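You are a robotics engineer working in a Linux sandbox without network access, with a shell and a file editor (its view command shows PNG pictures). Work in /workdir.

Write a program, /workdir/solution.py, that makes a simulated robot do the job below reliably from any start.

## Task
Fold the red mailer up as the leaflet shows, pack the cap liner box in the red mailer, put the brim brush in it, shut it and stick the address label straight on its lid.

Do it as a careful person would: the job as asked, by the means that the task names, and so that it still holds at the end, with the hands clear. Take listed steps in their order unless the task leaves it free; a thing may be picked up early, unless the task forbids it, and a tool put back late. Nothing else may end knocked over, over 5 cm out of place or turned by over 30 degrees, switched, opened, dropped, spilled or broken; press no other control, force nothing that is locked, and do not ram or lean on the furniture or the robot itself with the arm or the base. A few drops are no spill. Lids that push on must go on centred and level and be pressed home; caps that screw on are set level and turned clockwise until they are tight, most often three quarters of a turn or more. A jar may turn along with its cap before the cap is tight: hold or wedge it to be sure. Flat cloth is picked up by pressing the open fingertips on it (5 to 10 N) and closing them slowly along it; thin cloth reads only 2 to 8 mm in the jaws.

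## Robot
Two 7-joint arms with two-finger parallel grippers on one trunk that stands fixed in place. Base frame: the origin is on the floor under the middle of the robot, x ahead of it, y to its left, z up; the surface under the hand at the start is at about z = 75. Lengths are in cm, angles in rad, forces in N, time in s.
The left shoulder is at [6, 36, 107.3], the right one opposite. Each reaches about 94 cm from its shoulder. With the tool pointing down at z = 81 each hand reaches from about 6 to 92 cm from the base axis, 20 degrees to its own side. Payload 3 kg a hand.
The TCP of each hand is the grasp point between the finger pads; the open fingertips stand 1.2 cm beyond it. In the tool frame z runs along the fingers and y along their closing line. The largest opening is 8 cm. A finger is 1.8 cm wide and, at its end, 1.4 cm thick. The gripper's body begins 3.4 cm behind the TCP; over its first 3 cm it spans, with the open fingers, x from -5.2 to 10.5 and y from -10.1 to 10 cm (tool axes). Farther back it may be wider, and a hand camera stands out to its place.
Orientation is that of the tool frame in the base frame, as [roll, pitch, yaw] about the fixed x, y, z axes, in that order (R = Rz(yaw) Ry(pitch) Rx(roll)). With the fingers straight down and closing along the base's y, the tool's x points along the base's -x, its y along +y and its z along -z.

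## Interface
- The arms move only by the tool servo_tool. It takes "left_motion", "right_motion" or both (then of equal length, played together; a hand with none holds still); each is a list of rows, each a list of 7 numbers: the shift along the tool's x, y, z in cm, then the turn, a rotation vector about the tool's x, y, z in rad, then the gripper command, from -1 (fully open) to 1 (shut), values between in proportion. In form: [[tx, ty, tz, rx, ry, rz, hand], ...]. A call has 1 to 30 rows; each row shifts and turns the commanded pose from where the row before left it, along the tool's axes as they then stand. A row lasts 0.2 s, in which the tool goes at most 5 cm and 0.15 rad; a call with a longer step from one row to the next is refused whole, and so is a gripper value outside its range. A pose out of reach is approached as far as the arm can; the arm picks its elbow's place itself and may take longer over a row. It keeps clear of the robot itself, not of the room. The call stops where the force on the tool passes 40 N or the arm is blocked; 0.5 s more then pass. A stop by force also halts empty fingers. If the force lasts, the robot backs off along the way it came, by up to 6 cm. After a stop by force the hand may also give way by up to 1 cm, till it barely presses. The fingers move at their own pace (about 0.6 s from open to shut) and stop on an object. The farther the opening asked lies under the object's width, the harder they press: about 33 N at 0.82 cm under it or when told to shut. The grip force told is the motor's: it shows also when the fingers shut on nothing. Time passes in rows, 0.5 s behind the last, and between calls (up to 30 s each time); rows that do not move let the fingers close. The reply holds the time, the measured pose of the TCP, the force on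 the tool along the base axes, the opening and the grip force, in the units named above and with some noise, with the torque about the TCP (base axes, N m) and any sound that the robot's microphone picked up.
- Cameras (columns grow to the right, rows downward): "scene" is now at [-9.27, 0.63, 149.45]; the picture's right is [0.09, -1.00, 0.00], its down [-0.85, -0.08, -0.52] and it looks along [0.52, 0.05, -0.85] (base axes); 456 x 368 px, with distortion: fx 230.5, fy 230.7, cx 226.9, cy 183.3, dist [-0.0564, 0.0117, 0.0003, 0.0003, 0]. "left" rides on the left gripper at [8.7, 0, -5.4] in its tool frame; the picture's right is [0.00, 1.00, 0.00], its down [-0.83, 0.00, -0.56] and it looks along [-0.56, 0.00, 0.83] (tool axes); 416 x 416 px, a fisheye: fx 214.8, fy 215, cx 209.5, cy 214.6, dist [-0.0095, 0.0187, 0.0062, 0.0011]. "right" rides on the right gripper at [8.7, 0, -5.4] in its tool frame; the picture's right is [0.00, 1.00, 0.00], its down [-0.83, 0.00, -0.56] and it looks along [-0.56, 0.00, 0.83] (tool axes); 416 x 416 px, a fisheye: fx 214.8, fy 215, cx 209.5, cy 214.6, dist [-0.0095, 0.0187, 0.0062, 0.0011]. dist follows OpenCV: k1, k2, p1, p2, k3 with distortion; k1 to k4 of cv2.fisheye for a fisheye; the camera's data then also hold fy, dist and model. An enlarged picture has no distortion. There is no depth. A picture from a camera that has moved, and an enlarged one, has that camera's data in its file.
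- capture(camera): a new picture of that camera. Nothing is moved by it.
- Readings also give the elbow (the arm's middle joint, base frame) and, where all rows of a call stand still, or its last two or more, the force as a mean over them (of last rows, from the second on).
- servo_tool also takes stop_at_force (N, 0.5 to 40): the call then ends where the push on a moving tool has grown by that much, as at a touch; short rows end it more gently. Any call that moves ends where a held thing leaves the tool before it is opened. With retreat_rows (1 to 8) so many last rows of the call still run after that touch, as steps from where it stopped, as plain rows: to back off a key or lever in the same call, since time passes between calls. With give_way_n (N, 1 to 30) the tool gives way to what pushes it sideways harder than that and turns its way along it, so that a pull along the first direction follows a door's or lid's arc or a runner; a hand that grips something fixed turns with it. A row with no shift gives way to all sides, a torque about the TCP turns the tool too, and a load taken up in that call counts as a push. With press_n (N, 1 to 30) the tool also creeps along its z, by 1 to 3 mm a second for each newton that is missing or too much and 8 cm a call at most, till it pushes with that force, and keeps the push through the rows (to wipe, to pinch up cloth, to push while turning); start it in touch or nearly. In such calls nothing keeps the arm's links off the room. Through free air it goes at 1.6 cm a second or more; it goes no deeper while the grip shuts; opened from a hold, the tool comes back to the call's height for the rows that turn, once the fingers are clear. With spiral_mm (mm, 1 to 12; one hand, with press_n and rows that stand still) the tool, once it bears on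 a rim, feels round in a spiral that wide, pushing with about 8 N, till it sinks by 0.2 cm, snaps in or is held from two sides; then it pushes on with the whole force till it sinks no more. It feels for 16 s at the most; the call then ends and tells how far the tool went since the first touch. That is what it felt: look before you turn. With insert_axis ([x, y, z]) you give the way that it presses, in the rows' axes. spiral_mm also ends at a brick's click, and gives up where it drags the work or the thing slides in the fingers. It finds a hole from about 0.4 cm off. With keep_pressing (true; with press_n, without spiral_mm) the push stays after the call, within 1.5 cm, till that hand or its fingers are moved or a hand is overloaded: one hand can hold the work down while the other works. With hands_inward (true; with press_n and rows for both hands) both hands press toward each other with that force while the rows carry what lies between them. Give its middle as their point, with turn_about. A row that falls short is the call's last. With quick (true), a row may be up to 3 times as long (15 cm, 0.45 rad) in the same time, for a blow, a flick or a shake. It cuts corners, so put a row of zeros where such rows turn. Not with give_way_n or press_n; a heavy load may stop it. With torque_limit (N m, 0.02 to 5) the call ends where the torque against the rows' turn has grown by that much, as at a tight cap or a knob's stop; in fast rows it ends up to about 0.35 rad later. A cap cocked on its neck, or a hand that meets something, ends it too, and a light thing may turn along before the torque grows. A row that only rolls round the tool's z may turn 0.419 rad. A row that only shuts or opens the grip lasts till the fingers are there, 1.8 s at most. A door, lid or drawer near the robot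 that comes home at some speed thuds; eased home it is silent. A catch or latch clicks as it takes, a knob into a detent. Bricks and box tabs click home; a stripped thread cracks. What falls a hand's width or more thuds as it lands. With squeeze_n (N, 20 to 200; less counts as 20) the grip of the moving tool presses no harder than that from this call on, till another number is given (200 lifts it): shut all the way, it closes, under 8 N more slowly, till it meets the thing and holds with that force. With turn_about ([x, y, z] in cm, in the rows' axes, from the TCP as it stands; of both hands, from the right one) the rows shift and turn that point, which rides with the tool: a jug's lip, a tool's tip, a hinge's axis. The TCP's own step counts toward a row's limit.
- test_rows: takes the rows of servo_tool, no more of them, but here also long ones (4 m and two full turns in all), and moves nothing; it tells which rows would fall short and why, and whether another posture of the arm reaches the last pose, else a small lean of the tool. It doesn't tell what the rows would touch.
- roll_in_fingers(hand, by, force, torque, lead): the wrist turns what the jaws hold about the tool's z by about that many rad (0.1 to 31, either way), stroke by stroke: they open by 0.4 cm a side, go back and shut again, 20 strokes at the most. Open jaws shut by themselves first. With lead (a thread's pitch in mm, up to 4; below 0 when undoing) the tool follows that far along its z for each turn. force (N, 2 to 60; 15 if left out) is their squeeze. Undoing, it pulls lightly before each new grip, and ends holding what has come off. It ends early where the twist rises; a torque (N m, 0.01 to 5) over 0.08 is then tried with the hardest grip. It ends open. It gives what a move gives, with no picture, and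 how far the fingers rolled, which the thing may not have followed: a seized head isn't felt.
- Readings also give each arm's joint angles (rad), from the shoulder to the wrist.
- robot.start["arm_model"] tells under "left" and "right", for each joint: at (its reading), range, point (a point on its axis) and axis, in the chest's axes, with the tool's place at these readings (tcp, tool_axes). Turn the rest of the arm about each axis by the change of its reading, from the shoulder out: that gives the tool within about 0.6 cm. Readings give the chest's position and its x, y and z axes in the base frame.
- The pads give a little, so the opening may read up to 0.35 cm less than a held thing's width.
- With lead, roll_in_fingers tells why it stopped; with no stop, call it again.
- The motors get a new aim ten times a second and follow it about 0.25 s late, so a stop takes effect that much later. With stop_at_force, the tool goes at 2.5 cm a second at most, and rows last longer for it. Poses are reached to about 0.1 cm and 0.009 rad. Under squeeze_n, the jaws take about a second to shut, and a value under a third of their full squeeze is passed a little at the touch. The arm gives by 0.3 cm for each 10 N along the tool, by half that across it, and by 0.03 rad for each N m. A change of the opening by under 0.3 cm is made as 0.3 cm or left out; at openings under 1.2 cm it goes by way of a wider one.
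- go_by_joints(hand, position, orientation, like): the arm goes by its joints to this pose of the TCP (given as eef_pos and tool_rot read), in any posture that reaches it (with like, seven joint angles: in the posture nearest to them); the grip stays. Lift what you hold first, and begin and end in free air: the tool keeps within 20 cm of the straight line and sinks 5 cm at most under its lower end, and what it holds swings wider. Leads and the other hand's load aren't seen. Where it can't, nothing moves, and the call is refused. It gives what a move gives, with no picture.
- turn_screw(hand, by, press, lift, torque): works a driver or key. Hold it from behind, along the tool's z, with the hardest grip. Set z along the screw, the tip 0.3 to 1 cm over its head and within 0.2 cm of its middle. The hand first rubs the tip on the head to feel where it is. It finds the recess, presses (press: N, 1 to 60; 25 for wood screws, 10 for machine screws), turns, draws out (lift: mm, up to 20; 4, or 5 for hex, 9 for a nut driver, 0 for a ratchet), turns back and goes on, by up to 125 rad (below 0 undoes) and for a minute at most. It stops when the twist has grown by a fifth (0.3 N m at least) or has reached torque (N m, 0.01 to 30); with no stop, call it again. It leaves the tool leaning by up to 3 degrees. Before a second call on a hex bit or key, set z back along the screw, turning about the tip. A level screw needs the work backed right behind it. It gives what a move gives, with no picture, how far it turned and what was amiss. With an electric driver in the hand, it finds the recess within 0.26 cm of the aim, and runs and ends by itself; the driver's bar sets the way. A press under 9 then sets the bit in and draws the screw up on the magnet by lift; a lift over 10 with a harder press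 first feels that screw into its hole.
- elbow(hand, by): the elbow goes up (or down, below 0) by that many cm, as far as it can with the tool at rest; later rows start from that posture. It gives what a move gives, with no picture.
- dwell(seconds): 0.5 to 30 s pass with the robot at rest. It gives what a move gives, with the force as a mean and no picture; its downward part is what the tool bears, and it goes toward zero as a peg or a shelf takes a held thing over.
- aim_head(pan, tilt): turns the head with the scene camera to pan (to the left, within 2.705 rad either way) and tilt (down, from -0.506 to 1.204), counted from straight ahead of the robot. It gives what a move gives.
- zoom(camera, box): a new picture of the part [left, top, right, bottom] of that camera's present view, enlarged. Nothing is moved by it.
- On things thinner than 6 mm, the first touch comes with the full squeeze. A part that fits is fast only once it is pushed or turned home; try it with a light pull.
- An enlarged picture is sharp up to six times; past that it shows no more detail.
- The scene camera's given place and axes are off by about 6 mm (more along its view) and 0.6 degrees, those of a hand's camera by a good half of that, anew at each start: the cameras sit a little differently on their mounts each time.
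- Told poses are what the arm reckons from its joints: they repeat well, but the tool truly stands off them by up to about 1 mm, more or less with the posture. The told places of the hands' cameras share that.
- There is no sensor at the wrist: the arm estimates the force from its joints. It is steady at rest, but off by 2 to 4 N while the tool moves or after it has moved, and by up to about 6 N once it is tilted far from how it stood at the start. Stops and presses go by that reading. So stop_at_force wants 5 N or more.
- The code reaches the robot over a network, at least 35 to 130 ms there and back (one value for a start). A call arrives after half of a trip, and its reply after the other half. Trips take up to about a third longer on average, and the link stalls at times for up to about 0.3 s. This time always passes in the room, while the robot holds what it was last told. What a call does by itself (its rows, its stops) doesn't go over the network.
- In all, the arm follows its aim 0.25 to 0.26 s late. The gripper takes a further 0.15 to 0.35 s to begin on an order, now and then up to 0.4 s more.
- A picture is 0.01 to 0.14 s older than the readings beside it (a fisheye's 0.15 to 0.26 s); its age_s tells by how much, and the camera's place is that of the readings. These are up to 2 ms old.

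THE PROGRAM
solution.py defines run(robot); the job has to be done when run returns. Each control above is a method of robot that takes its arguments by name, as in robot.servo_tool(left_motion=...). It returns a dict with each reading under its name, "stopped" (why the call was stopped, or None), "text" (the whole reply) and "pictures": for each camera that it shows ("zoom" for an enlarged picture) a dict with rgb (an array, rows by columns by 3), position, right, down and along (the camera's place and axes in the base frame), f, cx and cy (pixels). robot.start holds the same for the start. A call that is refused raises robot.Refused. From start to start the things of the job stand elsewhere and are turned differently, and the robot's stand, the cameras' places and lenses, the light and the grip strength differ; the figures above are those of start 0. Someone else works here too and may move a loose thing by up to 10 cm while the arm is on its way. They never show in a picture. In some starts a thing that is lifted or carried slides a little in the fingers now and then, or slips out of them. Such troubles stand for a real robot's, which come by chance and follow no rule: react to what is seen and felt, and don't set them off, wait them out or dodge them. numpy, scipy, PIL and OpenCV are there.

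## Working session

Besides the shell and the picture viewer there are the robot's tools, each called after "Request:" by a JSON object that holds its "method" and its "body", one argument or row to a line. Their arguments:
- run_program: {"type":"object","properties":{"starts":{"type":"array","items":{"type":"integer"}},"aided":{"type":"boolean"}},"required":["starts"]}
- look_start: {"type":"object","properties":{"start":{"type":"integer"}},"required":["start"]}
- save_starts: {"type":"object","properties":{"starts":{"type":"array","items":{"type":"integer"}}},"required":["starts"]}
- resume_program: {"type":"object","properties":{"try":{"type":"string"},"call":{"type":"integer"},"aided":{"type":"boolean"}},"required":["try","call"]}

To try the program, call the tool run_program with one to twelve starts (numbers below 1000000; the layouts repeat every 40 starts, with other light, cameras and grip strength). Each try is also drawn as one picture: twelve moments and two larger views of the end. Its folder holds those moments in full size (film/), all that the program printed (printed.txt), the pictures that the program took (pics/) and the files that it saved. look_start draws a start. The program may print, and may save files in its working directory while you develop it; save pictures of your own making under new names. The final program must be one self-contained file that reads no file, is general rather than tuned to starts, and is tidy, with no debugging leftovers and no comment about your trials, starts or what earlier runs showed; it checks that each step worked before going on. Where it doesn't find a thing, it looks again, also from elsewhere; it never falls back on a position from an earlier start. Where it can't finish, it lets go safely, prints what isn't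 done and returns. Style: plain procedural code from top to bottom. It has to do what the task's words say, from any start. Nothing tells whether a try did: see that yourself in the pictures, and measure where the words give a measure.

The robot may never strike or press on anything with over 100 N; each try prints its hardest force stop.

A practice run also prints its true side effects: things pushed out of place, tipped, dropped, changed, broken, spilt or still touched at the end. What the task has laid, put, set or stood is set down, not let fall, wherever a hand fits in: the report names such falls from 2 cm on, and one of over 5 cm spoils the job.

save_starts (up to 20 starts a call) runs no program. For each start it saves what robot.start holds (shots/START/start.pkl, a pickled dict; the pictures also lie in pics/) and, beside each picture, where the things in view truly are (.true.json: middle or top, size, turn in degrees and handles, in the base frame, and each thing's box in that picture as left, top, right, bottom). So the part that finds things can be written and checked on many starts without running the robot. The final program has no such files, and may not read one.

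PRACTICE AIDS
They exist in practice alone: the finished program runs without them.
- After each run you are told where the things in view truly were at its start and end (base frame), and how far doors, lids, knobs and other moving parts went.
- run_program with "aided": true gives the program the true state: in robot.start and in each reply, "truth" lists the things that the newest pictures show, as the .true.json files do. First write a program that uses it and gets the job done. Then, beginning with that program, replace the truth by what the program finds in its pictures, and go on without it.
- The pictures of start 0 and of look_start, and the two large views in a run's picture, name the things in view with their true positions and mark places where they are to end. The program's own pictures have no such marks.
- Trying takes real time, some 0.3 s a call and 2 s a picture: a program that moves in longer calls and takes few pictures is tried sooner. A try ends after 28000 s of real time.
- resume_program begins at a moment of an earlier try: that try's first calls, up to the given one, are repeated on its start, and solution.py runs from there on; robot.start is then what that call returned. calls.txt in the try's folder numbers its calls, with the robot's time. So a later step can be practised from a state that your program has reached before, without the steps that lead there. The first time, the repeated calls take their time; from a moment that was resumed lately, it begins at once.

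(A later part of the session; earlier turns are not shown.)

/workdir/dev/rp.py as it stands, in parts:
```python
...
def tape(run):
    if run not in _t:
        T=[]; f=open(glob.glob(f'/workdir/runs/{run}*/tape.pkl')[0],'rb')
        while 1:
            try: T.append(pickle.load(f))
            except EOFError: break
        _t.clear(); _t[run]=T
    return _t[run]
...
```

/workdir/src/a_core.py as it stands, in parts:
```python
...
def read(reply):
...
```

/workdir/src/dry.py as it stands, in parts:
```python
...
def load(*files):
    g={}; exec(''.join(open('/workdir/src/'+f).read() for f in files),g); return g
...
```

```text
truly, at the end (base frame, cm): red mailer middle [51.3, 12.9, 75.1], turned -90.0 degrees; address label middle [51.2, 10.3, 81.2], turned -90.0 degrees; red mailer right wall top middle [51.2, 4.9, 81.2], turned to 94.7 degrees (shut 90.0, open 0.0); red mailer left wall top middle [51.3, 20.9, 81.3], turned to 88.7 degrees (shut 90.0, open 0.0); red mailer right front ear middle [48.4, 4.9, 78.1], turned to 89.4 degrees (shut 90.0, open 0.0); red mailer right outer wall middle [51.2, 4.5, 78.2], turned to 89.6 degrees (shut 90.0, open 0.0); red mailer left outer wall middle [51.3, 21.2, 78.2], turned to 89.5 degrees (shut 90.0, open 0.0); red mailer right lid wing middle [51.4, 5.7, 78.8], turned to 91.5 degrees (shut 90.0, open 0.0); red mailer left inner wall middle [51.3, 20.5, 78.3], turned to 90.6 degrees (shut 90.0, open 0.0); red mailer right inner wall middle [51.2, 5.3, 78.2], turned to 84.6 degrees (shut 90.0, open 0.0); red mailer lid middle [51.3, 12.9, 81.0], turned to 91.5 degrees (shut 90.0, open 0.0); red mailer front wall middle [46.3, 12.9, 78.2], turned to 89.2 degrees (shut 90.0, open 0.0); red mailer tuck flap middle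 [46.6, 12.9, 78.1], turned to 88.1 degrees (shut 90.0, open 0.0); red mailer back wall middle [56.1, 12.9, 78.2], turned to 91.3 degrees (shut 90.0, open 0.0); parcel board middle [64.4, -23.1, 75.4], turned -93.0 degrees; box lid middle [76.3, 50.8, 85.0], turned -88.0 degrees
truly, parts that move: red mailer left front ear turns from 90 (shut) to 0 (open) degrees: -0 at the start, -23.9 to 151.2 on the way, 89.4 at the end; red mailer front wall turns from 90 (shut) to 0 (open) degrees: 0 at the start, 0 to 146.9 on the way, 89.2 at the end; red mailer right front ear turns from 90 (shut) to 0 (open) degrees: -0 at the start, -23.9 to 149.2 on the way, 89.4 at the end; red mailer left outer wall turns from 90 (shut) to 0 (open) degrees: -0 at the start, -0.5 to 90.4 on the way, 89.5 at the end; red mailer left wall top turns from 90 (shut) to 0 (open) degrees: -0 at the start, -0 to 96.6 on the way, 88.7 at the end; red mailer left inner wall turns from 90 (shut) to 0 (open) degrees: -0 at the start, -0 to 108.1 on the way, 90.6 at the end; red mailer right inner wall turns from 90 (shut) to 0 (open) degrees: -0 at the start, -0 to 110 on the way, 84.6 at the end; red mailer right wall top turns from 90 (shut) to 0 (open) degrees: -0 at the start, -0.2 to 99.1 on the way, 94.7 at the end
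The right arm keeps its posture.
The mailer is folded, packed, shut and labelled.

start 266: the program ran to its end; ended at 727 s after 437 calls; force stops 0; side effects: none; picture: runs/121_start266/film.png
truly, at the start (base frame, cm): red mailer middle [59.1, 19.3, 75.1], turned -73.0 degrees; cap liner box middle [63.8, -13.3, 76.6], turned -84.0 degrees; red mailer inside top [59.4, 19.5, 75.3], turned -73.0 degrees; brim brush middle [56.3, -14.1, 76.7], turned -84.0 degrees; address label middle [74.7, -12.1, 83.3], turned -84.0 degrees; red mailer back wall middle [66.7, 21.7, 75.1], turned to -0.0 degrees (shut 90.0, open 0.0); red mailer left back ear middle [63.5, 31.3, 75.1], turned to 0.0 degrees (shut 90.0, open 0.0); red mailer left outer wall middle [55.6, 30.2, 75.1], turned to -0.0 degrees (shut 90.0, open 0.0); red mailer lid middle [74.1, 24.1, 75.1], turned to -0.0 degrees (shut 90.0, open 0.0); red mailer left lid wing middle [71.2, 33.0, 75.1], turned to 0.0 degrees (shut 90.0, open 0.0); red mailer left wall top middle [54.6, 33.4, 75.1], turned to -0.0 degrees (shut 90.0, open 0.0); red mailer right back ear middle [69.5, 12.0, 75.1], turned to 0.0 degrees (shut 90.0, open 0.0); red mailer front wall middle [51.5, 17.0, 75.1], turned to 0.0 degrees (shut 90.0, open 0.0); red mailer left inner wall middle [53.6, 36.6, 75.1], turned to -0.0 degrees (shut 90.0, open 0.0); red mailer left front ear middle [48.6, 26.7, 75.1], turned to -0.0 degrees (shut 90.0, open 0.0); red mailer right lid wing middle [76.9, 15.1, 75.1], turned to 0.0 degrees (shut 90.0, open 0.0)
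truly, at the end (base frame, cm): red mailer middle [52.4, 20.9, 75.2], turned -90.0 degrees; address label middle [52.4, 18.2, 81.2], turned -90.0 degrees; red mailer left wall top middle [52.4, 28.9, 81.3], turned to 89.8 degrees (shut 90.0, open 0.0); red mailer right wall top middle [52.4, 12.9, 81.2], turned to 94.8 degrees (shut 90.0, open 0.0); red mailer right front ear middle [49.6, 12.9, 78.1], turned to 89.4 degrees (shut 90.0, open 0.0); red mailer left outer wall middle [52.4, 29.2, 78.2], turned to 89.5 degrees (shut 90.0, open 0.0); red mailer right outer wall middle [52.4, 12.5, 78.2], turned to 89.6 degrees (shut 90.0, open 0.0); red mailer right lid wing middle [52.6, 13.7, 78.8], turned to 91.0 degrees (shut 90.0, open 0.0); red mailer left inner wall middle [52.4, 28.5, 78.3], turned to 89.5 degrees (shut 90.0, open 0.0); red mailer right inner wall middle [52.4, 13.3, 78.2], turned to 84.5 degrees (shut 90.0, open 0.0); red mailer lid middle [52.5, 20.9, 81.0], turned to 91.5 degrees (shut 90.0, open 0.0); red mailer front wall middle [47.5, 20.9, 78.2], turned to 89.2 degrees (shut 90.0, open 0.0); red mailer tuck flap middle [47.8, 20.9, 78.1], turned to 88.1 degrees (shut 90.0, open 0.0); red mailer back wall middle [57.3, 20.9, 78.2], turned to 91.3 degrees (shut 90.0, open 0.0); parcel board middle [69.2, -12.7, 75.4], turned -84.0 degrees; label feeder middle [78.8, -11.7, 79.5], turned -84.0 degrees
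truly, parts that move: red mailer back wall turns from 90 (shut) to 0 (open) degrees: -0 at the start, -0 to 152.6 on the way, 91.3 at the end; red mailer left back ear turns from 90 (shut) to 0 (open) degrees: 0 at the start, -41.9 to 146.3 on the way, 89.4 at the end; red mailer left outer wall turns from 90 (shut) to 0 (open) degrees: -0 at the start, -0 to 90.4 on the way, 89.5 at the end; red mailer lid turns from 90 (shut) to 0 (open) degrees: -0 at the start, -75.4 to 91.5 on the way, 91.5 at the end; red mailer left lid wing turns from 90 (shut) to 0 (open) degrees: 0 at the start, -0.1 to 156.9 on the way, 91.1 at the end; red mailer left wall top turns from 90 (shut) to 0 (open) degrees: -0 at the start, -0 to 95.5 on the way, 89.8 at the end; red mailer right back ear turns from 90 (shut) to 0 (open) degrees: 0 at the start, -41.9 to 147.9 on the way, 89.4 at the end; red mailer front wall turns from 90 (shut) to 0 (open) degrees: 0 at the start, 0 to 146.4 on the way, 89.2 at the end
The mailer is folded, packed, shut and labelled.

start 267: the program ran to its end; ended at 726 s after 468 calls; force stops 0; side effects: none; picture: runs/121_start267/film.png
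truly, at the start (base frame, cm): red mailer middle [57.8, 26.4, 75.1], turned -100.0 degrees; cap liner box middle [56.2, -4.7, 76.6], turned -83.0 degrees; red mailer inside top [58.2, 26.4, 75.3], turned -100.0 degrees; brim brush middle [48.7, -5.6, 76.7], turned -83.0 degrees; address label middle [67.1, -3.3, 83.3], turned -83.0 degrees; parcel board middle [61.6, -4.0, 75.4], turned -83.0 degrees; red mailer left front ear middle [51.9, 37.8, 75.1], turned to -0.0 degrees (shut 90.0, open 0.0); red mailer left outer wall middle [59.8, 37.7, 75.1], turned to -0.0 degrees (shut 90.0, open 0.0); label feeder middle [71.2, -2.8, 79.5], turned -83.0 degrees; red mailer left wall top middle [60.4, 41.0, 75.1], turned to -0.0 degrees (shut 90.0, open 0.0); red mailer front wall middle [50.0, 27.8, 75.1], turned to 0.0 degrees (shut 90.0, open 0.0); red mailer left inner wall middle [60.9, 44.2, 75.1], turned to -0.0 degrees (shut 90.0, open 0.0); red mailer left back ear middle [67.2, 35.1, 75.1], turned to 0.0 degrees (shut 90.0, open 0.0); cap brush middle [70.9, -27.8, 76.6], turned -62.0 degrees; red mailer back wall middle [65.7, 25.1, 75.1], turned to -0.0 degrees (shut 90.0, open 0.0); red mailer right inner wall middle [54.7, 8.6, 75.1], turned to -0.0 degrees (shut 90.0, open 0.0)
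truly, at the end (base frame, cm): address label middle [50.2, 27.0, 81.2], turned -89.0 degrees; red mailer left wall top middle [49.9, 37.8, 81.3], turned to 90.2 degrees (shut 90.0, open 0.0); red mailer right wall top middle [50.2, 21.7, 81.2], turned to 94.7 degrees (shut 90.0, open 0.0); red mailer left outer wall middle [49.9, 38.1, 78.2], turned to 89.5 degrees (shut 90.0, open 0.0); red mailer right outer wall middle [50.2, 21.4, 78.2], turned to 89.6 degrees (shut 90.0, open 0.0); red mailer left inner wall middle [49.9, 37.4, 78.3], turned to 89.1 degrees (shut 90.0, open 0.0); red mailer right lid wing middle [50.3, 22.6, 78.8], turned to 91.1 degrees (shut 90.0, open 0.0); red mailer right inner wall middle [50.2, 22.1, 78.2], turned to 84.6 degrees (shut 90.0, open 0.0); red mailer lid middle [50.1, 29.8, 81.0], turned to 91.5 degrees (shut 90.0, open 0.0); red mailer front wall middle [45.1, 29.7, 78.2], turned to 89.2 degrees (shut 90.0, open 0.0); red mailer tuck flap middle [45.4, 29.7, 78.1], turned to 88.1 degrees (shut 90.0, open 0.0); red mailer back wall middle [54.9, 29.9, 78.2], turned to 91.2 degrees (shut 90.0, open 0.0); parcel board middle [61.8, -3.9, 75.4], turned -83.0 degrees; label feeder middle [71.3, -2.8, 79.5], turned -83.0 degrees; box lid middle [76.3, 65.8, 85.0], turned -88.0 degrees; baseball cap middle [77.2, 66.4, 79.9], its own corners [[62.3, 72.9, 76.5], [63.3, 58.0, 76.3], [84.3, 58.8, 76.5], [90.0, 75.7, 81.2]], 68% lying open
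truly, parts that move: red mailer left front ear turns from 90 (shut) to 0 (open) degrees: -0 at the start, -22 to 150.9 on the way, 89.4 at the end; red mailer left outer wall turns from 90 (shut) to 0 (open) degrees: -0 at the start, -0 to 90.4 on the way, 89.5 at the end; red mailer left wall top turns from 90 (shut) to 0 (open) degrees: -0 at the start, -0 to 97.9 on the way, 90.2 at the end; red mailer front wall turns from 90 (shut) to 0 (open) degrees: 0 at the start, 0 to 146.2 on the way, 89.2 at the end; red mailer left inner wall turns from 90 (shut) to 0 (open) degrees: -0 at the start, -0 to 108.7 on the way, 89.1 at the end; red mailer left back ear turns from 90 (shut) to 0 (open) degrees: 0 at the start, -43.7 to 149 on the way, 89.4 at the end; red mailer back wall turns from 90 (shut) to 0 (open) degrees: -0 at the start, -0 to 153.1 on the way, 91.2 at the end; red mailer right inner wall turns from 90 (shut) to 0 (open) degrees: -0 at the start, -0 to 108.5 on the way, 84.6 at the end
The mailer is folded, packed, shut and labelled.

start 268: the program ran to its end; ended at 774 s after 488 calls; force stops 0; side effects: none; picture: runs/121_start268/film.png
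truly, at the start (base frame, cm): red mailer middle [44.8, 5.5, 75.1], turned -79.0 degrees; cap liner box middle [50.5, -28.0, 76.6], turned -94.0 degrees; red mailer inside top [45.2, 5.6, 75.3], turned -79.0 degrees; brim brush middle [43.0, -27.4, 76.7], turned -94.0 degrees; address label middle [61.5, -28.8, 83.3], turned -94.0 degrees; parcel board middle [56.0, -28.4, 75.4], turned -94.0 degrees; label feeder middle [65.5, -29.2, 79.5], turned -94.0 degrees; red mailer right inner wall middle [48.4, -12.2, 75.1], turned to -0.0 degrees (shut 90.0, open 0.0); red mailer front wall middle [37.0, 4.0, 75.1], turned to 0.0 degrees (shut 90.0, open 0.0); red mailer right wall top middle [47.7, -8.9, 75.1], turned to -0.0 degrees (shut 90.0, open 0.0); red mailer left front ear middle [35.2, 13.9, 75.1], turned to -0.0 degrees (shut 90.0, open 0.0); red mailer right front ear middle [39.2, -5.9, 75.1], turned to -0.0 degrees (shut 90.0, open 0.0); red mailer back wall middle [52.6, 7.1, 75.1], turned to -0.0 degrees (shut 90.0, open 0.0); red mailer left outer wall middle [42.5, 16.7, 75.1], turned to -0.0 degrees (shut 90.0, open 0.0); red mailer right outer wall middle [47.1, -5.6, 75.1], turned to -0.0 degrees (shut 90.0, open 0.0); cap brush middle [65.9, -47.8, 76.6], turned -62.0 degrees
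truly, at the end (base frame, cm): red mailer middle [50.5, 7.3, 75.1], turned -89.0 degrees; address label middle [50.7, 4.3, 81.2], turned -89.0 degrees; red mailer left wall top middle [50.3, 15.3, 81.3], turned to 82.3 degrees (shut 90.0, open 0.0); red mailer right wall top middle [50.7, -0.7, 81.2], turned to 94.3 degrees (shut 90.0, open 0.0); red mailer left outer wall middle [50.3, 15.6, 78.2], turned to 89.6 degrees (shut 90.0, open 0.0); red mailer left inner wall middle [50.3, 14.9, 78.4], turned to 97.0 degrees (shut 90.0, open 0.0); red mailer right outer wall middle [50.7, -1.1, 78.2], turned to 89.6 degrees (shut 90.0, open 0.0); red mailer right lid wing middle [50.8, 0.1, 78.8], turned to 91.0 degrees (shut 90.0, open 0.0); red mailer right inner wall middle [50.6, -0.3, 78.2], turned to 85.0 degrees (shut 90.0, open 0.0); red mailer lid middle [50.5, 7.3, 81.0], turned to 91.5 degrees (shut 90.0, open 0.0); red mailer front wall middle [45.5, 7.2, 78.2], turned to 89.3 degrees (shut 90.0, open 0.0); red mailer tuck flap middle [45.8, 7.2, 78.1], turned to 88.1 degrees (shut 90.0, open 0.0); red mailer back wall middle [55.3, 7.4, 78.2], turned to 91.2 degrees (shut 90.0, open 0.0); parcel board middle [56.0, -28.4, 75.4], turned -94.0 degrees; label feeder middle [65.5, -29.2, 79.5], turned -94.0 degrees; box lid middle [71.3, 45.8, 85.0], turned -88.0 degrees
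truly, parts that move: red mailer right inner wall turns from 90 (shut) to 0 (open) degrees: -0 at the start, -0 to 110 on the way, 85 at the end; red mailer front wall turns from 90 (shut) to 0 (open) degrees: 0 at the start, 0 to 145.4 on the way, 89.3 at the end; red mailer right wall top turns from 90 (shut) to 0 (open) degrees: -0 at the start, -0.3 to 98.7 on the way, 94.3 at the end; red mailer left front ear turns from 90 (shut) to 0 (open) degrees: -0 at the start, -19.9 to 152.7 on the way, 89.4 at the end; red mailer right front ear turns from 90 (shut) to 0 (open) degrees: -0 at the start, -19.9 to 155.4 on the way, 89.4 at the end; red mailer back wall turns from 90 (shut) to 0 (open) degrees: -0 at the start, -0 to 153.4 on the way, 91.2 at the end; red mailer left outer wall turns from 90 (shut) to 0 (open) degrees: -0 at the start, -0 to 90.4 on the way, 89.6 at the end; red mailer right outer wall turns from 90 (shut) to 0 (open) degrees: -0 at the start, -0.5 to 90.4 on the way, 89.6 at the end
Setback in trying to pack the cap liner box: a hand could not go its way.
The mailer is folded, packed, shut and labelled.

start 269: the program ran to its end; ended at 717 s after 455 calls; force stops 0; side effects: none; picture: runs/121_start269/film.png
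truly, at the start (base frame, cm): red mailer middle [56.1, 30.8, 75.1], turned -79.0 degrees; cap liner box middle [55.4, -5.0, 76.6], turned -79.0 degrees; red mailer inside top [56.5, 30.9, 75.3], turned -79.0 degrees; brim brush middle [48.1, -6.5, 76.7], turned -79.0 degrees; address label middle [66.3, -2.9, 83.3], turned -79.0 degrees; label feeder middle [70.3, -2.1, 79.5], turned -79.0 degrees; parcel board middle [60.8, -4.0, 75.4], turned -79.0 degrees; cap brush middle [70.9, -27.8, 76.6], turned -62.0 degrees; red mailer front wall middle [48.3, 29.4, 75.1], turned to 0.0 degrees (shut 90.0, open 0.0); red mailer left front ear middle [46.6, 39.4, 75.1], turned to -0.0 degrees (shut 90.0, open 0.0); red mailer right front ear middle [50.3, 19.4, 75.1], turned to -0.0 degrees (shut 90.0, open 0.0); red mailer left outer wall middle [54.0, 42.0, 75.1], turned to -0.0 degrees (shut 90.0, open 0.0); red mailer left wall top middle [53.4, 45.4, 75.1], turned to -0.0 degrees (shut 90.0, open 0.0); red mailer right outer wall middle [58.2, 19.6, 75.1], turned to -0.0 degrees (shut 90.0, open 0.0); red mailer back wall middle [63.9, 32.3, 75.1], turned to -0.0 degrees (shut 90.0, open 0.0); red mailer left inner wall middle [52.8, 48.6, 75.1], turned to -0.0 degrees (shut 90.0, open 0.0)
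truly, at the end (base frame, cm): address label middle [51.1, 27.6, 81.2], turned -90.0 degrees; red mailer left wall top middle [51.1, 38.2, 81.3], turned to 86.8 degrees (shut 90.0, open 0.0); red mailer right wall top middle [51.1, 22.2, 81.2], turned to 94.8 degrees (shut 90.0, open 0.0); red mailer right outer wall middle [51.1, 21.9, 78.2], turned to 89.6 degrees (shut 90.0, open 0.0); red mailer left outer wall middle [51.1, 38.6, 78.2], turned to 89.5 degrees (shut 90.0, open 0.0); red mailer right lid wing middle [51.3, 23.1, 78.8], turned to 91.6 degrees (shut 90.0, open 0.0); red mailer left inner wall middle [51.1, 37.9, 78.3], turned to 92.5 degrees (shut 90.0, open 0.0); red mailer right inner wall middle [51.1, 22.6, 78.2], turned to 84.5 degrees (shut 90.0, open 0.0); red mailer lid middle [51.2, 30.2, 81.0], turned to 91.5 degrees (shut 90.0, open 0.0); red mailer front wall middle [46.2, 30.2, 78.2], turned to 89.4 degrees (shut 90.0, open 0.0); red mailer tuck flap middle [46.5, 30.2, 78.1], turned to 88.1 degrees (shut 90.0, open 0.0); red mailer back wall middle [56.0, 30.2, 78.2], turned to 91.0 degrees (shut 90.0, open 0.0); parcel board middle [60.8, -4.0, 75.4], turned -79.0 degrees; label feeder middle [70.2, -2.1, 79.5], turned -79.0 degrees; box lid middle [76.3, 65.8, 85.0], turned -88.0 degrees; baseball cap middle [77.2, 66.4, 79.9], its own corners [[62.3, 73.0, 76.5], [63.3, 58.0, 76.3], [84.3, 58.8, 76.5], [90.0, 75.7, 81.2]], 68% lying open
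truly, parts that move: red mailer front wall turns from 90 (shut) to 0 (open) degrees: 0 at the start, 0 to 146.9 on the way, 89.4 at the end; red mailer left front ear turns from 90 (shut) to 0 (open) degrees: -0 at the start, -23.9 to 153.7 on the way, 89.4 at the end; red mailer right front ear turns from 90 (shut) to 0 (open) degrees: -0 at the start, -23.9 to 152.6 on the way, 89.4 at the end; red mailer left outer wall turns from 90 (shut) to 0 (open) degrees: -0 at the start, -0 to 90.4 on the way, 89.5 at the end; red mailer left wall top turns from 90 (shut) to 0 (open) degrees: -0 at the start, -0 to 96.4 on the way, 86.8 at the end; red mailer right outer wall turns from 90 (shut) to 0 (open) degrees: -0 at the start, -0.2 to 90.4 on the way, 89.6 at the end; red mailer back wall turns from 90 (shut) to 0 (open) degrees: -0 at the start, -0 to 153 on the way, 91 at the end; red mailer left inner wall turns from 90 (shut) to 0 (open) degrees: -0 at the start, -0 to 110.6 on the way, 92.5 at the end
The mailer is folded, packed, shut and labelled.

start 270: the program ran to its end; ended at 768 s after 479 calls; force stops 1, the hardest at 40 N; side effects: none; picture: runs/121_start270/film.png
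truly, at the start (base frame, cm): red mailer middle [56.1, 10.9, 75.1], turned -75.0 degrees; cap liner box middle [53.2, -22.1, 76.6], turned -80.0 degrees; red mailer inside top [56.5, 11.0, 75.3], turned -75.0 degrees; brim brush middle [45.8, -23.3, 76.7], turned -80.0 degrees; address label middle [64.1, -20.2, 83.3], turned -80.0 degrees; parcel board middle [58.6, -21.2, 75.4], turned -80.0 degrees; label feeder middle [68.1, -19.6, 79.5], turned -80.0 degrees; red mailer back wall middle [63.8, 12.9, 75.1], turned to -0.0 degrees (shut 90.0, open 0.0); red mailer lid middle [71.3, 14.9, 75.1], turned to -0.0 degrees (shut 90.0, open 0.0); red mailer left back ear middle [61.0, 22.7, 75.1], turned to 0.0 degrees (shut 90.0, open 0.0); red mailer left lid wing middle [68.9, 24.0, 75.1], turned to 0.0 degrees (shut 90.0, open 0.0); red mailer tuck flap middle [78.5, 16.8, 75.1], turned to -0.0 degrees (shut 90.0, open 0.0); red mailer right back ear middle [66.2, 3.1, 75.1], turned to 0.0 degrees (shut 90.0, open 0.0); red mailer left outer wall middle [53.2, 21.9, 75.1], turned to -0.0 degrees (shut 90.0, open 0.0); red mailer right lid wing middle [73.7, 5.8, 75.1], turned to 0.0 degrees (shut 90.0, open 0.0); red mailer right inner wall middle [60.7, -6.6, 75.1], turned to -0.0 degrees (shut 90.0, open 0.0)
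truly, at the end (base frame, cm): red mailer middle [50.7, 12.2, 75.1], turned -89.0 degrees; address label middle [50.7, 9.5, 81.2], turned -88.0 degrees; red mailer left wall top middle [50.5, 20.3, 81.3], turned to 90.1 degrees (shut 90.0, open 0.0); red mailer right wall top middle [50.8, 4.2, 81.2], turned to 94.1 degrees (shut 90.0, open 0.0); red mailer right front ear middle [48.0, 4.2, 78.1], turned to 89.4 degrees (shut 90.0, open 0.0); red mailer left outer wall middle [50.5, 20.6, 78.2], turned to 89.5 degrees (shut 90.0, open 0.0); red mailer right outer wall middle [50.8, 3.9, 78.2], turned to 89.6 degrees (shut 90.0, open 0.0); red mailer right lid wing middle [51.0, 5.1, 78.8], turned to 90.8 degrees (shut 90.0, open 0.0); red mailer left inner wall middle [50.5, 19.9, 78.3], turned to 89.2 degrees (shut 90.0, open 0.0); red mailer right inner wall middle [50.8, 4.6, 78.2], turned to 85.2 degrees (shut 90.0, open 0.0); red mailer lid middle [50.7, 12.2, 81.0], turned to 91.5 degrees (shut 90.0, open 0.0); red mailer front wall middle [45.7, 12.2, 78.2], turned to 89.2 degrees (shut 90.0, open 0.0); red mailer tuck flap middle [46.0, 12.2, 78.1], turned to 88.1 degrees (shut 90.0, open 0.0); red mailer back wall middle [55.5, 12.3, 78.2], turned to 91.2 degrees (shut 90.0, open 0.0); parcel board middle [58.7, -21.1, 75.4], turned -80.0 degrees; label feeder middle [68.1, -19.6, 79.5], turned -80.0 degrees
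truly, parts that move: red mailer back wall turns from 90 (shut) to 0 (open) degrees: -0 at the start, -0 to 154.6 on the way, 91.2 at the end; red mailer lid turns from 90 (shut) to 0 (open) degrees: -0 at the start, -75.7 to 91.5 on the way, 91.5 at the end; red mailer left back ear turns from 90 (shut) to 0 (open) degrees: 0 at the start, -48.9 to 147.3 on the way, 89.4 at the end; red mailer left lid wing turns from 90 (shut) to 0 (open) degrees: 0 at the start, 0 to 157.1 on the way, 90.9 at the end; red mailer tuck flap turns from 90 (shut) to 0 (open) degrees: -0 at the start, -1.3 to 119.6 on the way, 88.1 at the end; red mailer right back ear turns from 90 (shut) to 0 (open) degrees: 0 at the start, -48.9 to 146.4 on the way, 89.4 at the end; red mailer left outer wall turns from 90 (shut) to 0 (open) degrees: -0 at the start, -0 to 90.4 on the way, 89.5 at the end; red mailer right lid wing turns from 90 (shut) to 0 (open) degrees: 0 at the start, 0 to 156.5 on the way, 90.8 at the end
The mailer is folded, packed, shut and labelled.

start 271: the program ran to its end; ended at 721 s after 453 calls; force stops 0; side effects: none; picture: runs/121_start271/film.png
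truly, at the start (base frame, cm): red mailer middle [47.6, 28.2, 75.1], turned -74.0 degrees; cap liner box middle [49.5, -9.0, 76.6], turned -88.0 degrees; red mailer inside top [48.0, 28.3, 75.3], turned -74.0 degrees; brim brush middle [42.0, -9.2, 76.7], turned -88.0 degrees; address label middle [60.6, -8.7, 83.3], turned -88.0 degrees; label feeder middle [64.6, -8.6, 79.5], turned -88.0 degrees; red mailer left outer wall middle [44.4, 39.1, 75.1], turned to -0.0 degrees (shut 90.0, open 0.0); red mailer back wall middle [55.3, 30.4, 75.1], turned to -0.0 degrees (shut 90.0, open 0.0); red mailer left back ear middle [52.2, 40.1, 75.1], turned to 0.0 degrees (shut 90.0, open 0.0); parcel board middle [55.0, -8.9, 75.4], turned -88.0 degrees; red mailer left wall top middle [43.4, 42.3, 75.1], turned to -0.0 degrees (shut 90.0, open 0.0); red mailer front wall middle [40.1, 25.9, 75.1], turned to 0.0 degrees (shut 90.0, open 0.0); red mailer left front ear middle [37.3, 35.7, 75.1], turned to -0.0 degrees (shut 90.0, open 0.0); red mailer left inner wall middle [42.5, 45.5, 75.1], turned to -0.0 degrees (shut 90.0, open 0.0); red mailer left lid wing middle [60.0, 41.7, 75.1], turned to 0.0 degrees (shut 90.0, open 0.0); red mailer lid middle [62.7, 32.6, 75.1], turned to -0.0 degrees (shut 90.0, open 0.0)
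truly, at the end (base frame, cm): address label middle [50.4, 22.3, 81.2], turned -88.0 degrees; red mailer left wall top middle [50.3, 33.0, 81.3], turned to 89.9 degrees (shut 90.0, open 0.0); red mailer right wall top middle [50.6, 16.9, 81.2], turned to 94.4 degrees (shut 90.0, open 0.0); red mailer left outer wall middle [50.3, 33.3, 78.2], turned to 89.5 degrees (shut 90.0, open 0.0); red mailer right front ear middle [47.8, 16.9, 78.1], turned to 89.4 degrees (shut 90.0, open 0.0); red mailer right outer wall middle [50.6, 16.6, 78.2], turned to 89.6 degrees (shut 90.0, open 0.0); red mailer left inner wall middle [50.3, 32.6, 78.3], turned to 89.4 degrees (shut 90.0, open 0.0); red mailer right lid wing middle [50.8, 17.8, 78.8], turned to 91.6 degrees (shut 90.0, open 0.0); red mailer right inner wall middle [50.6, 17.3, 78.2], turned to 85.0 degrees (shut 90.0, open 0.0); red mailer lid middle [50.5, 24.9, 81.0], turned to 91.5 degrees (shut 90.0, open 0.0); red mailer front wall middle [45.5, 24.8, 78.2], turned to 89.2 degrees (shut 90.0, open 0.0); red mailer tuck flap middle [45.8, 24.8, 78.1], turned to 88.1 degrees (shut 90.0, open 0.0); parcel board middle [55.0, -8.9, 75.4], turned -88.0 degrees; red mailer back wall middle [55.3, 25.0, 78.2], turned to 91.2 degrees (shut 90.0, open 0.0); label feeder middle [64.6, -8.6, 79.5], turned -88.0 degrees; box lid middle [71.3, 65.8, 85.0], turned -88.0 degrees
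truly, parts that move: red mailer left outer wall turns from 90 (shut) to 0 (open) degrees: -0 at the start, -0 to 90.4 on the way, 89.5 at the end; red mailer back wall turns from 90 (shut) to 0 (open) degrees: -0 at the start, -0 to 153.3 on the way, 91.2 at the end; red mailer left back ear turns from 90 (shut) to 0 (open) degrees: 0 at the start, -44.4 to 144.5 on the way, 89.4 at the end; red mailer left wall top turns from 90 (shut) to 0 (open) degrees: -0 at the start, -0 to 95.5 on the way, 89.9 at the end; red mailer front wall turns from 90 (shut) to 0 (open) degrees: 0 at the start, 0 to 146.1 on the way, 89.2 at the end; red mailer left front ear turns from 90 (shut) to 0 (open) degrees: -0 at the start, -21.8 to 154.9 on the way, 89.4 at the end; red mailer left inner wall turns from 90 (shut) to 0 (open) degrees: -0 at the start, -0 to 106.2 on the way, 89.4 at the end; red mailer left lid wing turns from 90 (shut) to 0 (open) degrees: 0 at the start, -0.1 to 157.9 on the way, 91.6 at the end
The mailer is folded, packed, shut and labelled.
```

```bash
cd /workdir; cp solution.py dev/final5.py; cp -r src dev/bak19; python dev/sheet.py 121; python - <<'E'
for s in(265,270,268,260):
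    L=[l.split() for l in open(f'runs/121_start{s}/calls.txt')]; L=[l for l in L if l and l[0].isdigit()]
    out=[];n=0
    for l in L:
        if l[3]=='servo_tool': n+=1
        elif l[3]=='go_by_joints': out.append('J')
        elif l[3]=='capture' and n: out.append(f'{n}'); n=0
    print(s,' '.join(out))
E
```

```text
265 1 1 1 2 1 3 4 25 6 6 1 3 4 1 3 1 7 10 1 3 2 7 9 1 15 J J 7 1 2 1 10 7 1 2 6 1 6 8 2 3 1 6 6 1 2 3 1 6 6 1 1 13 2 2 5 1 2 15
270 1 1 1 2 1 3 4 25 6 6 J J 7 1 3 4 1 3 1 7 10 1 3 2 7 9 1 15 J J 7 1 2 1 10 7 1 2 6 1 5 8 2 3 1 5 6 1 2 3 1 5 6 1 1 13 2 J 2 5 1 2 15
268 1 1 1 2 1 3 4 27 6 6 J J 7 1 3 4 1 3 1 7 10 1 3 2 7 9 1 14 1 2 1 10 7 1 2 6 1 6 8 2 3 1 5 J J 13 1 2 1 2 3 1 5 6 1 1 13 2 J 2 5 1 2 15
260 1 1 1 2 1 3 4 25 6 6 1 3 2 7 10 1 3 2 7 9 1 14 1 2 1 10 7 1 2 6 1 5 8 2 3 1 6 6 1 J J 7 2 3 1 6 6 1 1 13 2 J 2 5 1 2 15
```

View /workdir/dev/sheet.png

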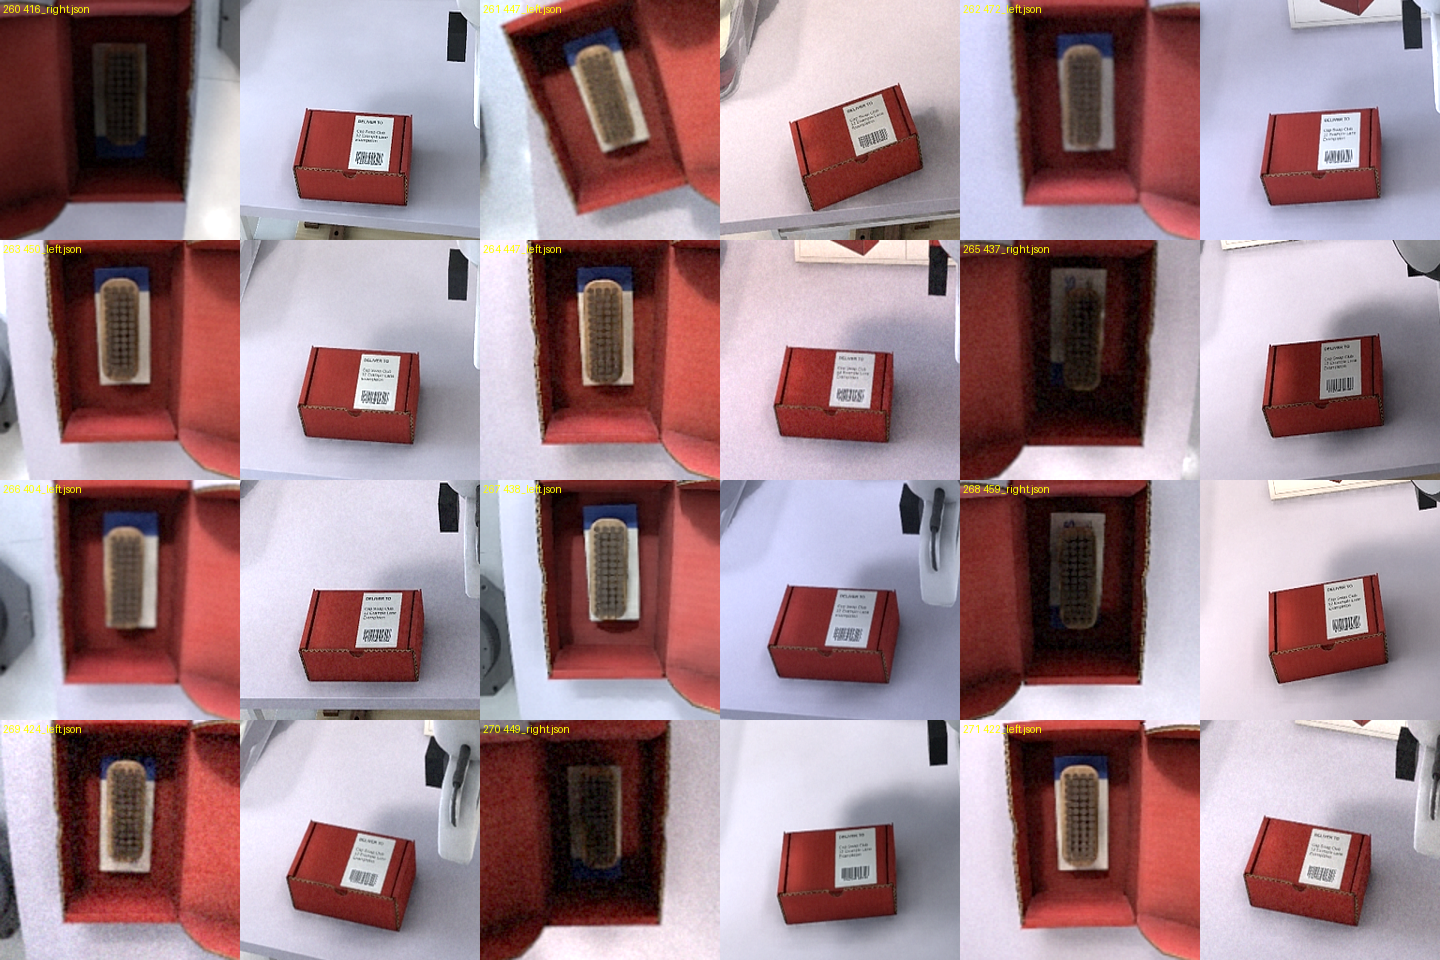

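```bash
cd /workdir/src; ./mk; echo built
```

```text
built
```

Request:
{"method": "run_program", "body": {
  "starts": [265,270],
  "aided": true
}}

```text
start 265: the program ran to its end; ended at 722 s after 466 calls; force stops 0; side effects: none; picture: runs/122_start265/film.png
truly, at the start (base frame, cm): red mailer middle [54.7, 5.4, 75.1], turned -60.0 degrees; cap liner box middle [58.9, -22.8, 76.6], turned -93.0 degrees; red mailer inside top [55.1, 5.6, 75.3], turned -60.0 degrees; brim brush middle [51.4, -22.3, 76.7], turned -93.0 degrees; address label middle [69.9, -23.5, 83.3], turned -93.0 degrees; red mailer left front ear middle [42.9, 10.3, 75.1], turned to -0.0 degrees (shut 90.0, open 0.0); parcel board middle [64.4, -23.1, 75.4], turned -93.0 degrees; red mailer front wall middle [47.9, 1.4, 75.1], turned to 0.0 degrees (shut 90.0, open 0.0); red mailer right front ear middle [53.0, -7.3, 75.1], turned to -0.0 degrees (shut 90.0, open 0.0); red mailer left outer wall middle [49.1, 15.3, 75.1], turned to -0.0 degrees (shut 90.0, open 0.0); red mailer left wall top middle [47.4, 18.2, 75.1], turned to -0.0 degrees (shut 90.0, open 0.0); red mailer left inner wall middle [45.7, 21.0, 75.1], turned to -0.0 degrees (shut 90.0, open 0.0); label feeder middle [74.0, -23.7, 79.5], turned -93.0 degrees; red mailer right inner wall middle [63.7, -10.3, 75.1], turned to -0.0 degrees (shut 90.0, open 0.0); red mailer right wall top middle [62.1, -7.5, 75.1], turned to -0.0 degrees (shut 90.0, open 0.0); red mailer left back ear middle [56.5, 18.0, 75.1], turned to 0.0 degrees (shut 90.0, open 0.0)
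truly, at the end (base frame, cm): address label middle [51.3, 9.9, 81.2], turned -90.0 degrees; red mailer left wall top middle [51.3, 20.6, 81.3], turned to 88.0 degrees (shut 90.0, open 0.0); red mailer right wall top middle [51.4, 4.5, 81.2], turned to 94.8 degrees (shut 90.0, open 0.0); red mailer left outer wall middle [51.3, 20.9, 78.2], turned to 89.5 degrees (shut 90.0, open 0.0); red mailer right outer wall middle [51.4, 4.2, 78.2], turned to 89.6 degrees (shut 90.0, open 0.0); red mailer right lid wing middle [51.6, 5.4, 78.8], turned to 91.1 degrees (shut 90.0, open 0.0); red mailer left inner wall middle [51.3, 20.2, 78.3], turned to 91.3 degrees (shut 90.0, open 0.0); red mailer right inner wall middle [51.4, 4.9, 78.2], turned to 84.5 degrees (shut 90.0, open 0.0); red mailer lid middle [51.4, 12.6, 81.0], turned to 91.5 degrees (shut 90.0, open 0.0); red mailer front wall middle [46.5, 12.5, 78.2], turned to 89.5 degrees (shut 90.0, open 0.0); red mailer tuck flap middle [46.8, 12.5, 78.2], turned to 88.1 degrees (shut 90.0, open 0.0); red mailer back wall middle [56.2, 12.6, 78.2], turned to 90.9 degrees (shut 90.0, open 0.0); parcel board middle [64.5, -23.1, 75.4], turned -94.0 degrees; label feeder middle [74.0, -23.7, 79.5], turned -94.0 degrees; box lid middle [76.3, 50.8, 85.0], turned -88.0 degrees; baseball cap middle [77.2, 51.4, 79.9], its own corners [[62.3, 58.0, 76.5], [63.3, 43.0, 76.3], [84.3, 43.8, 76.5], [90.0, 60.7, 81.2]], 68% lying open
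truly, parts that move: red mailer left front ear turns from 90 (shut) to 0 (open) degrees: -0 at the start, -23.5 to 150.8 on the way, 89.4 at the end; red mailer front wall turns from 90 (shut) to 0 (open) degrees: 0 at the start, 0 to 146.8 on the way, 89.5 at the end; red mailer right front ear turns from 90 (shut) to 0 (open) degrees: -0 at the start, -23.5 to 150.3 on the way, 89.4 at the end; red mailer left outer wall turns from 90 (shut) to 0 (open) degrees: -0 at the start, -1.2 to 90.4 on the way, 89.5 at the end; red mailer left wall top turns from 90 (shut) to 0 (open) degrees: -0 at the start, -0 to 96.5 on the way, 88 at the end; red mailer left inner wall turns from 90 (shut) to 0 (open) degrees: -0 at the start, -0.1 to 107.5 on the way, 91.3 at the end; red mailer right inner wall turns from 90 (shut) to 0 (open) degrees: -0 at the start, -0 to 107.3 on the way, 84.5 at the end; red mailer right wall top turns from 90 (shut) to 0 (open) degrees: -0 at the start, -0.3 to 98.6 on the way, 94.8 at the end
The mailer is folded, packed, shut and labelled.

start 270: the program ran to its end; ended at 756 s after 481 calls; force stops 0; side effects: none; picture: runs/122_start270/film.png
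truly, at the start (base frame, cm): red mailer middle [56.1, 10.9, 75.1], turned -75.0 degrees; cap liner box middle [53.2, -22.1, 76.6], turned -80.0 degrees; red mailer inside top [56.5, 11.0, 75.3], turned -75.0 degrees; brim brush middle [45.8, -23.3, 76.7], turned -80.0 degrees; address label middle [64.1, -20.2, 83.3], turned -80.0 degrees; parcel board middle [58.6, -21.2, 75.4], turned -80.0 degrees; label feeder middle [68.1, -19.6, 79.5], turned -80.0 degrees; red mailer back wall middle [63.8, 12.9, 75.1], turned to -0.0 degrees (shut 90.0, open 0.0); red mailer lid middle [71.3, 14.9, 75.1], turned to -0.0 degrees (shut 90.0, open 0.0); red mailer left back ear middle [61.0, 22.7, 75.1], turned to 0.0 degrees (shut 90.0, open 0.0); red mailer left lid wing middle [68.9, 24.0, 75.1], turned to 0.0 degrees (shut 90.0, open 0.0); red mailer tuck flap middle [78.5, 16.8, 75.1], turned to -0.0 degrees (shut 90.0, open 0.0); red mailer right back ear middle [66.2, 3.1, 75.1], turned to 0.0 degrees (shut 90.0, open 0.0); red mailer left outer wall middle [53.2, 21.9, 75.1], turned to -0.0 degrees (shut 90.0, open 0.0); red mailer right lid wing middle [73.7, 5.8, 75.1], turned to 0.0 degrees (shut 90.0, open 0.0); red mailer right inner wall middle [60.7, -6.6, 75.1], turned to -0.0 degrees (shut 90.0, open 0.0)
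truly, at the end (base frame, cm): red mailer middle [50.5, 12.4, 75.1], turned -88.0 degrees; address label middle [50.4, 9.6, 81.2], turned -87.0 degrees; red mailer left wall top middle [50.2, 20.5, 81.3], turned to 87.8 degrees (shut 90.0, open 0.0); red mailer right wall top middle [50.7, 4.4, 81.3], turned to 83.1 degrees (shut 90.0, open 0.0); red mailer left outer wall middle [50.2, 20.8, 78.2], turned to 89.5 degrees (shut 90.0, open 0.0); red mailer right front ear middle [47.9, 4.3, 78.1], turned to 89.4 degrees (shut 90.0, open 0.0); red mailer left inner wall middle [50.2, 20.1, 78.3], turned to 91.5 degrees (shut 90.0, open 0.0); red mailer right outer wall middle [50.7, 4.1, 78.2], turned to 89.6 degrees (shut 90.0, open 0.0); red mailer right lid wing middle [50.9, 5.3, 78.8], turned to 90.5 degrees (shut 90.0, open 0.0); red mailer right inner wall middle [50.7, 4.8, 78.4], turned to 96.2 degrees (shut 90.0, open 0.0); red mailer lid middle [50.5, 12.4, 81.0], turned to 91.5 degrees (shut 90.0, open 0.0); red mailer front wall middle [45.5, 12.3, 78.2], turned to 89.2 degrees (shut 90.0, open 0.0); red mailer tuck flap middle [45.8, 12.3, 78.1], turned to 88.1 degrees (shut 90.0, open 0.0); red mailer back wall middle [55.3, 12.6, 78.2], turned to 91.2 degrees (shut 90.0, open 0.0); parcel board middle [58.6, -21.2, 75.4], turned -80.0 degrees; label feeder middle [68.1, -19.6, 79.5], turned -80.0 degrees
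truly, parts that move: red mailer back wall turns from 90 (shut) to 0 (open) degrees: -0 at the start, -0 to 154.4 on the way, 91.2 at the end; red mailer lid turns from 90 (shut) to 0 (open) degrees: -0 at the start, -76.6 to 91.5 on the way, 91.5 at the end; red mailer left back ear turns from 90 (shut) to 0 (open) degrees: 0 at the start, -48.2 to 147.8 on the way, 89.4 at the end; red mailer left lid wing turns from 90 (shut) to 0 (open) degrees: 0 at the start, 0 to 157.9 on the way, 91.6 at the end; red mailer tuck flap turns from 90 (shut) to 0 (open) degrees: -0 at the start, -1.4 to 117.9 on the way, 88.1 at the end; red mailer right back ear turns from 90 (shut) to 0 (open) degrees: 0 at the start, -48.2 to 145.7 on the way, 89.4 at the end; red mailer left outer wall turns from 90 (shut) to 0 (open) degrees: -0 at the start, -0 to 90.4 on the way, 89.5 at the end; red mailer right lid wing turns from 90 (shut) to 0 (open) degrees: 0 at the start, 0 to 156.1 on the way, 90.5 at the end
The mailer is folded, packed, shut and labelled.
```

```bash
cd /workdir; cp dev/final5.py solution.py; cmp solution.py runs/121_start260/solution.py && echo "final restored"; python - <<'E'
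import pickle,numpy as np,re
for run in('122_start265','122_start270','120_start250'):
    f=open(f'runs/{run}/tape.pkl','rb'); T=[]
    while 1:
        try: n,k,r=pickle.load(f); r.pop('pictures',None); T.append((n,k,r))
        except EOFError: break
    tags={int(m.group(2)):m.group(1) for m in re.finditer(r'^\[(.*?)\] #(\d+)',open(f'runs/{run}/log.txt').read(),re.M)}
    out=[]
    for i,(n,k,r) in enumerate(T):
        if n=='servo_tool':
            for h in('left','right'):
                F=np.linalg.norm(r[h+'_wrist_force'])
                if F>21: out.append(f"{i}{h[0]}:{F:.0f}({tags.get(i,'')}|{tags.get(min([t for t in tags if t>=i] or [0]),'')})")
    print(run,' '.join(out))
E
grep -n "^def bear_down" -A16 src/a_core.py src/c_fold.py | cut -d- -f3- | head -30
```

```text
final restored
122_start265 35l:24(hold|hold) 36l:25(|lifted) 41l:24(|lifted) 42l:22(lifted|lifted) 43l:22(astride|astride) 44l:21(pinch|pinch) 62r:25(hold|hold) 63r:25(|B) 64r:24(|B) 69r:24(|B) 70r:24(|B) 71r:24(|B) 72l:28(B|B) 72r:23(B|B) 74r:25(|F) 75r:23(|F) 80r:23(|F) 81l:21(F|F) 81r:22(F|F) 83r:21(|grab) 84r:23(|grab)
122_start270 35l:23(hold|hold) 36l:22(|lifted) 41l:22(|lifted) 42l:23(lifted|lifted) 43l:24(astride|astride) 44l:23(pinch|pinch) 63r:23(|hold) 64r:25(hold|hold) 65r:24(|B) 66r:26(|B) 71r:25(|B) 72r:25(|B) 73r:26(|B) 74l:32(B|B) 74r:25(B|B) 76r:25(|F) 77r:25(|F) 82r:24(|F) 83l:22(F|F) 83r:22(F|F) 85r:23(|grab) 86r:22(|grab)
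120_start250 35l:21(hold|hold) 62r:25(hold|hold) 63r:23(|B) 64r:24(|B) 69r:24(|B) 70r:24(|B) 71r:25(|B) 72l:30(B|B) 72r:23(B|B) 74r:25(|F) 75r:23(|F) 80r:24(|F) 83r:21(|grab) 84r:22(|grab) 512r:21(|l65) 513r:21(|l65) 514r:21(|l65)
src/c_fold.py:94:def bear_down(hand, T, force):
    """Lowers the hand, which is just above T, till it presses there with that force."""
    free, depth = S["force"][hand][2], force / 45
    for _ in range(5):
        go(hand, raised(T, -depth), step=0.3)
        load = S["force"][hand][2] - free
        if load > force - 3:
            log("hold", [hand])  #dev
            return
        depth += min((force - load) / 30, 0.4)
    raise Setback("there is nothing under the fingers to hold down")


def hold_down(hand, x, y, lean, opening, force):
    """Presses the fingertips on a flat panel, the wrist leaning outward."""
    s = SIGN[hand]
    T = tool([x, y, 0.3 + 0.75 * sind(lean)], [-s * sind(lean), 0, -cosd(lean)], [0, -s, 0])
```

```bash
cd /workdir; python - <<'E'
def seq(run):
    L=[l.split() for l in open(f'runs/{run}/calls.txt')]; L=[l for l in L if l and l[0].isdigit()]
    out=[];n=0
    for l in L:
        if l[3]=='servo_tool': n+=1
        elif l[3]=='capture' and n: out.append(n); n=0
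    return out
for a,b in(('121_start265','122_start265'),('121_start270','122_start270'),('119_start250','120_start250')):
    print(a,*seq(a)[:42]); print(b,*seq(b)[:42])
E
sed -n 30,75p runs/121_start265/calls.txt | awk '{printf "%s:%.1f ",$1,$2-p; p=$2}'; echo; sed -n 30,75p runs/122_start265/calls.txt | awk '{printf "%s:%.1f ",$1,$2-p; p=$2}'; echo; grep -n -i "trial\|start [0-9]\|run [0-9]\|debug\|#dev\|open(" solution.py | head; awk 'length>140' solution.py | wc -l; head -20 solution.py
```

```text
121_start265 1 1 1 2 1 3 4 25 6 6 1 3 4 1 3 1 7 10 1 3 2 7 9 1 15 7 1 2 1 10 7 1 2 6 1 6 8 2 3 1 6 6
122_start265 1 1 1 2 1 3 4 24 6 6 1 3 4 1 3 1 7 10 1 3 2 7 9 1 14 7 1 2 1 10 7 1 2 6 1 5 8 2 3 1 6 6
121_start270 1 1 1 2 1 3 4 25 6 6 7 1 3 4 1 3 1 7 10 1 3 2 7 9 1 15 7 1 2 1 10 7 1 2 6 1 5 8 2 3 1 5
122_start270 1 1 1 2 1 3 4 26 6 6 7 1 3 4 1 3 1 7 10 1 3 2 7 9 1 14 7 1 2 1 10 7 1 2 6 1 6 8 2 3 1 5
119_start250 1 1 1 2 1 3 4 24 6 6 1 3 4 1 3 1 7 10 7 1 3 2 7 9 1 14 1 2 1 10 7 1 2 6 7 1 5 8 2 3 1 6
120_start250 1 1 1 2 1 3 4 24 6 6 1 3 4 1 3 1 7 10 7 1 3 2 7 9 1 14 1 2 1 10 7 7 1 2 6 1 5 8 2 3 1 7
30:32.1 31:0.0 32:0.1 33:2.9 34:1.7 35:0.7 36:3.2 37:1.0 38:0.1 39:0.0 40:0.1 41:1.5 42:3.2 43:0.9 44:1.4 45:1.7 46:2.0 47:1.5 48:0.9 49:0.8 50:6.7 51:1.1 52:1.4 53:2.9 54:3.3 55:3.6 56:2.5 57:3.5 58:1.4 59:1.1 60:1.0 61:2.4 62:1.7 63:1.0 64:2.2 65:1.6 66:1.1 67:0.0 68:0.1 69:0.1 70:4.5 71:4.5 72:2.9 73:3.1 74:3.6 75:4.4 
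30:33.8 31:0.1 32:0.1 33:3.0 34:1.5 35:0.7 36:3.4 37:1.0 38:0.1 39:0.1 40:0.0 41:2.4 42:3.1 43:1.1 44:1.3 45:1.8 46:2.0 47:1.5 48:0.7 49:6.6 50:1.2 51:1.3 52:2.3 53:3.4 54:3.5 55:3.3 56:2.9 57:1.4 58:1.2 59:0.9 60:2.4 61:1.7 62:1.0 63:1.5 64:2.3 65:1.1 66:0.0 67:0.1 68:0.0 69:4.7 70:4.5 71:2.8 72:3.2 73:3.5 74:4.4 75:4.3 
441:    trials = []
445:        trials += [np.r_[places[k, :2], yaw, state[3:]] for k in np.argsort(-score)[:4]]
446:    return min(trials, key=lambda trial: mismatch(views, trial))
461:                while (lower := misfit(views, trial := state + step * np.eye(len(state))[k], expected)) < least - 0.05:
462:                    state, least, moved = trial, lower, True
478:        trials = np.tile(state, (len(choices) + 1, 1))
479:        trials[1:, [3 + HINGES.index(name) for name in names]] = choices
480:        state = min(trials, key=lambda trial: misfit(views, trial, expected))
744:        trials = []
749:                trials.append((scores.max(), places[scores.argmax()], angle))
0
"""Fold the red mailer, pack the liner box and the brush, shut it and label it.

Lengths are in cm and angles in degrees unless they go to the robot. The mailer's
frame lies on the table under the middle of its base: x to the right as seen from
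its front wall, y toward its lid, z up.
"""
import re
from contextlib import suppress
from itertools import product

import cv2
import numpy as np
from scipy.spatial.transform import Rotation

TABLE = 75.0
HANDS = ("left", "right")
SIGN = {"left": -1, "right": 1}
OTHER = {"left": "right", "right": "left"}
SHOULDER = {"left": np.array([6.0, 36.0]), "right": np.array([6.0, -36.0])}
DOWN = (0, 0, -1)
```

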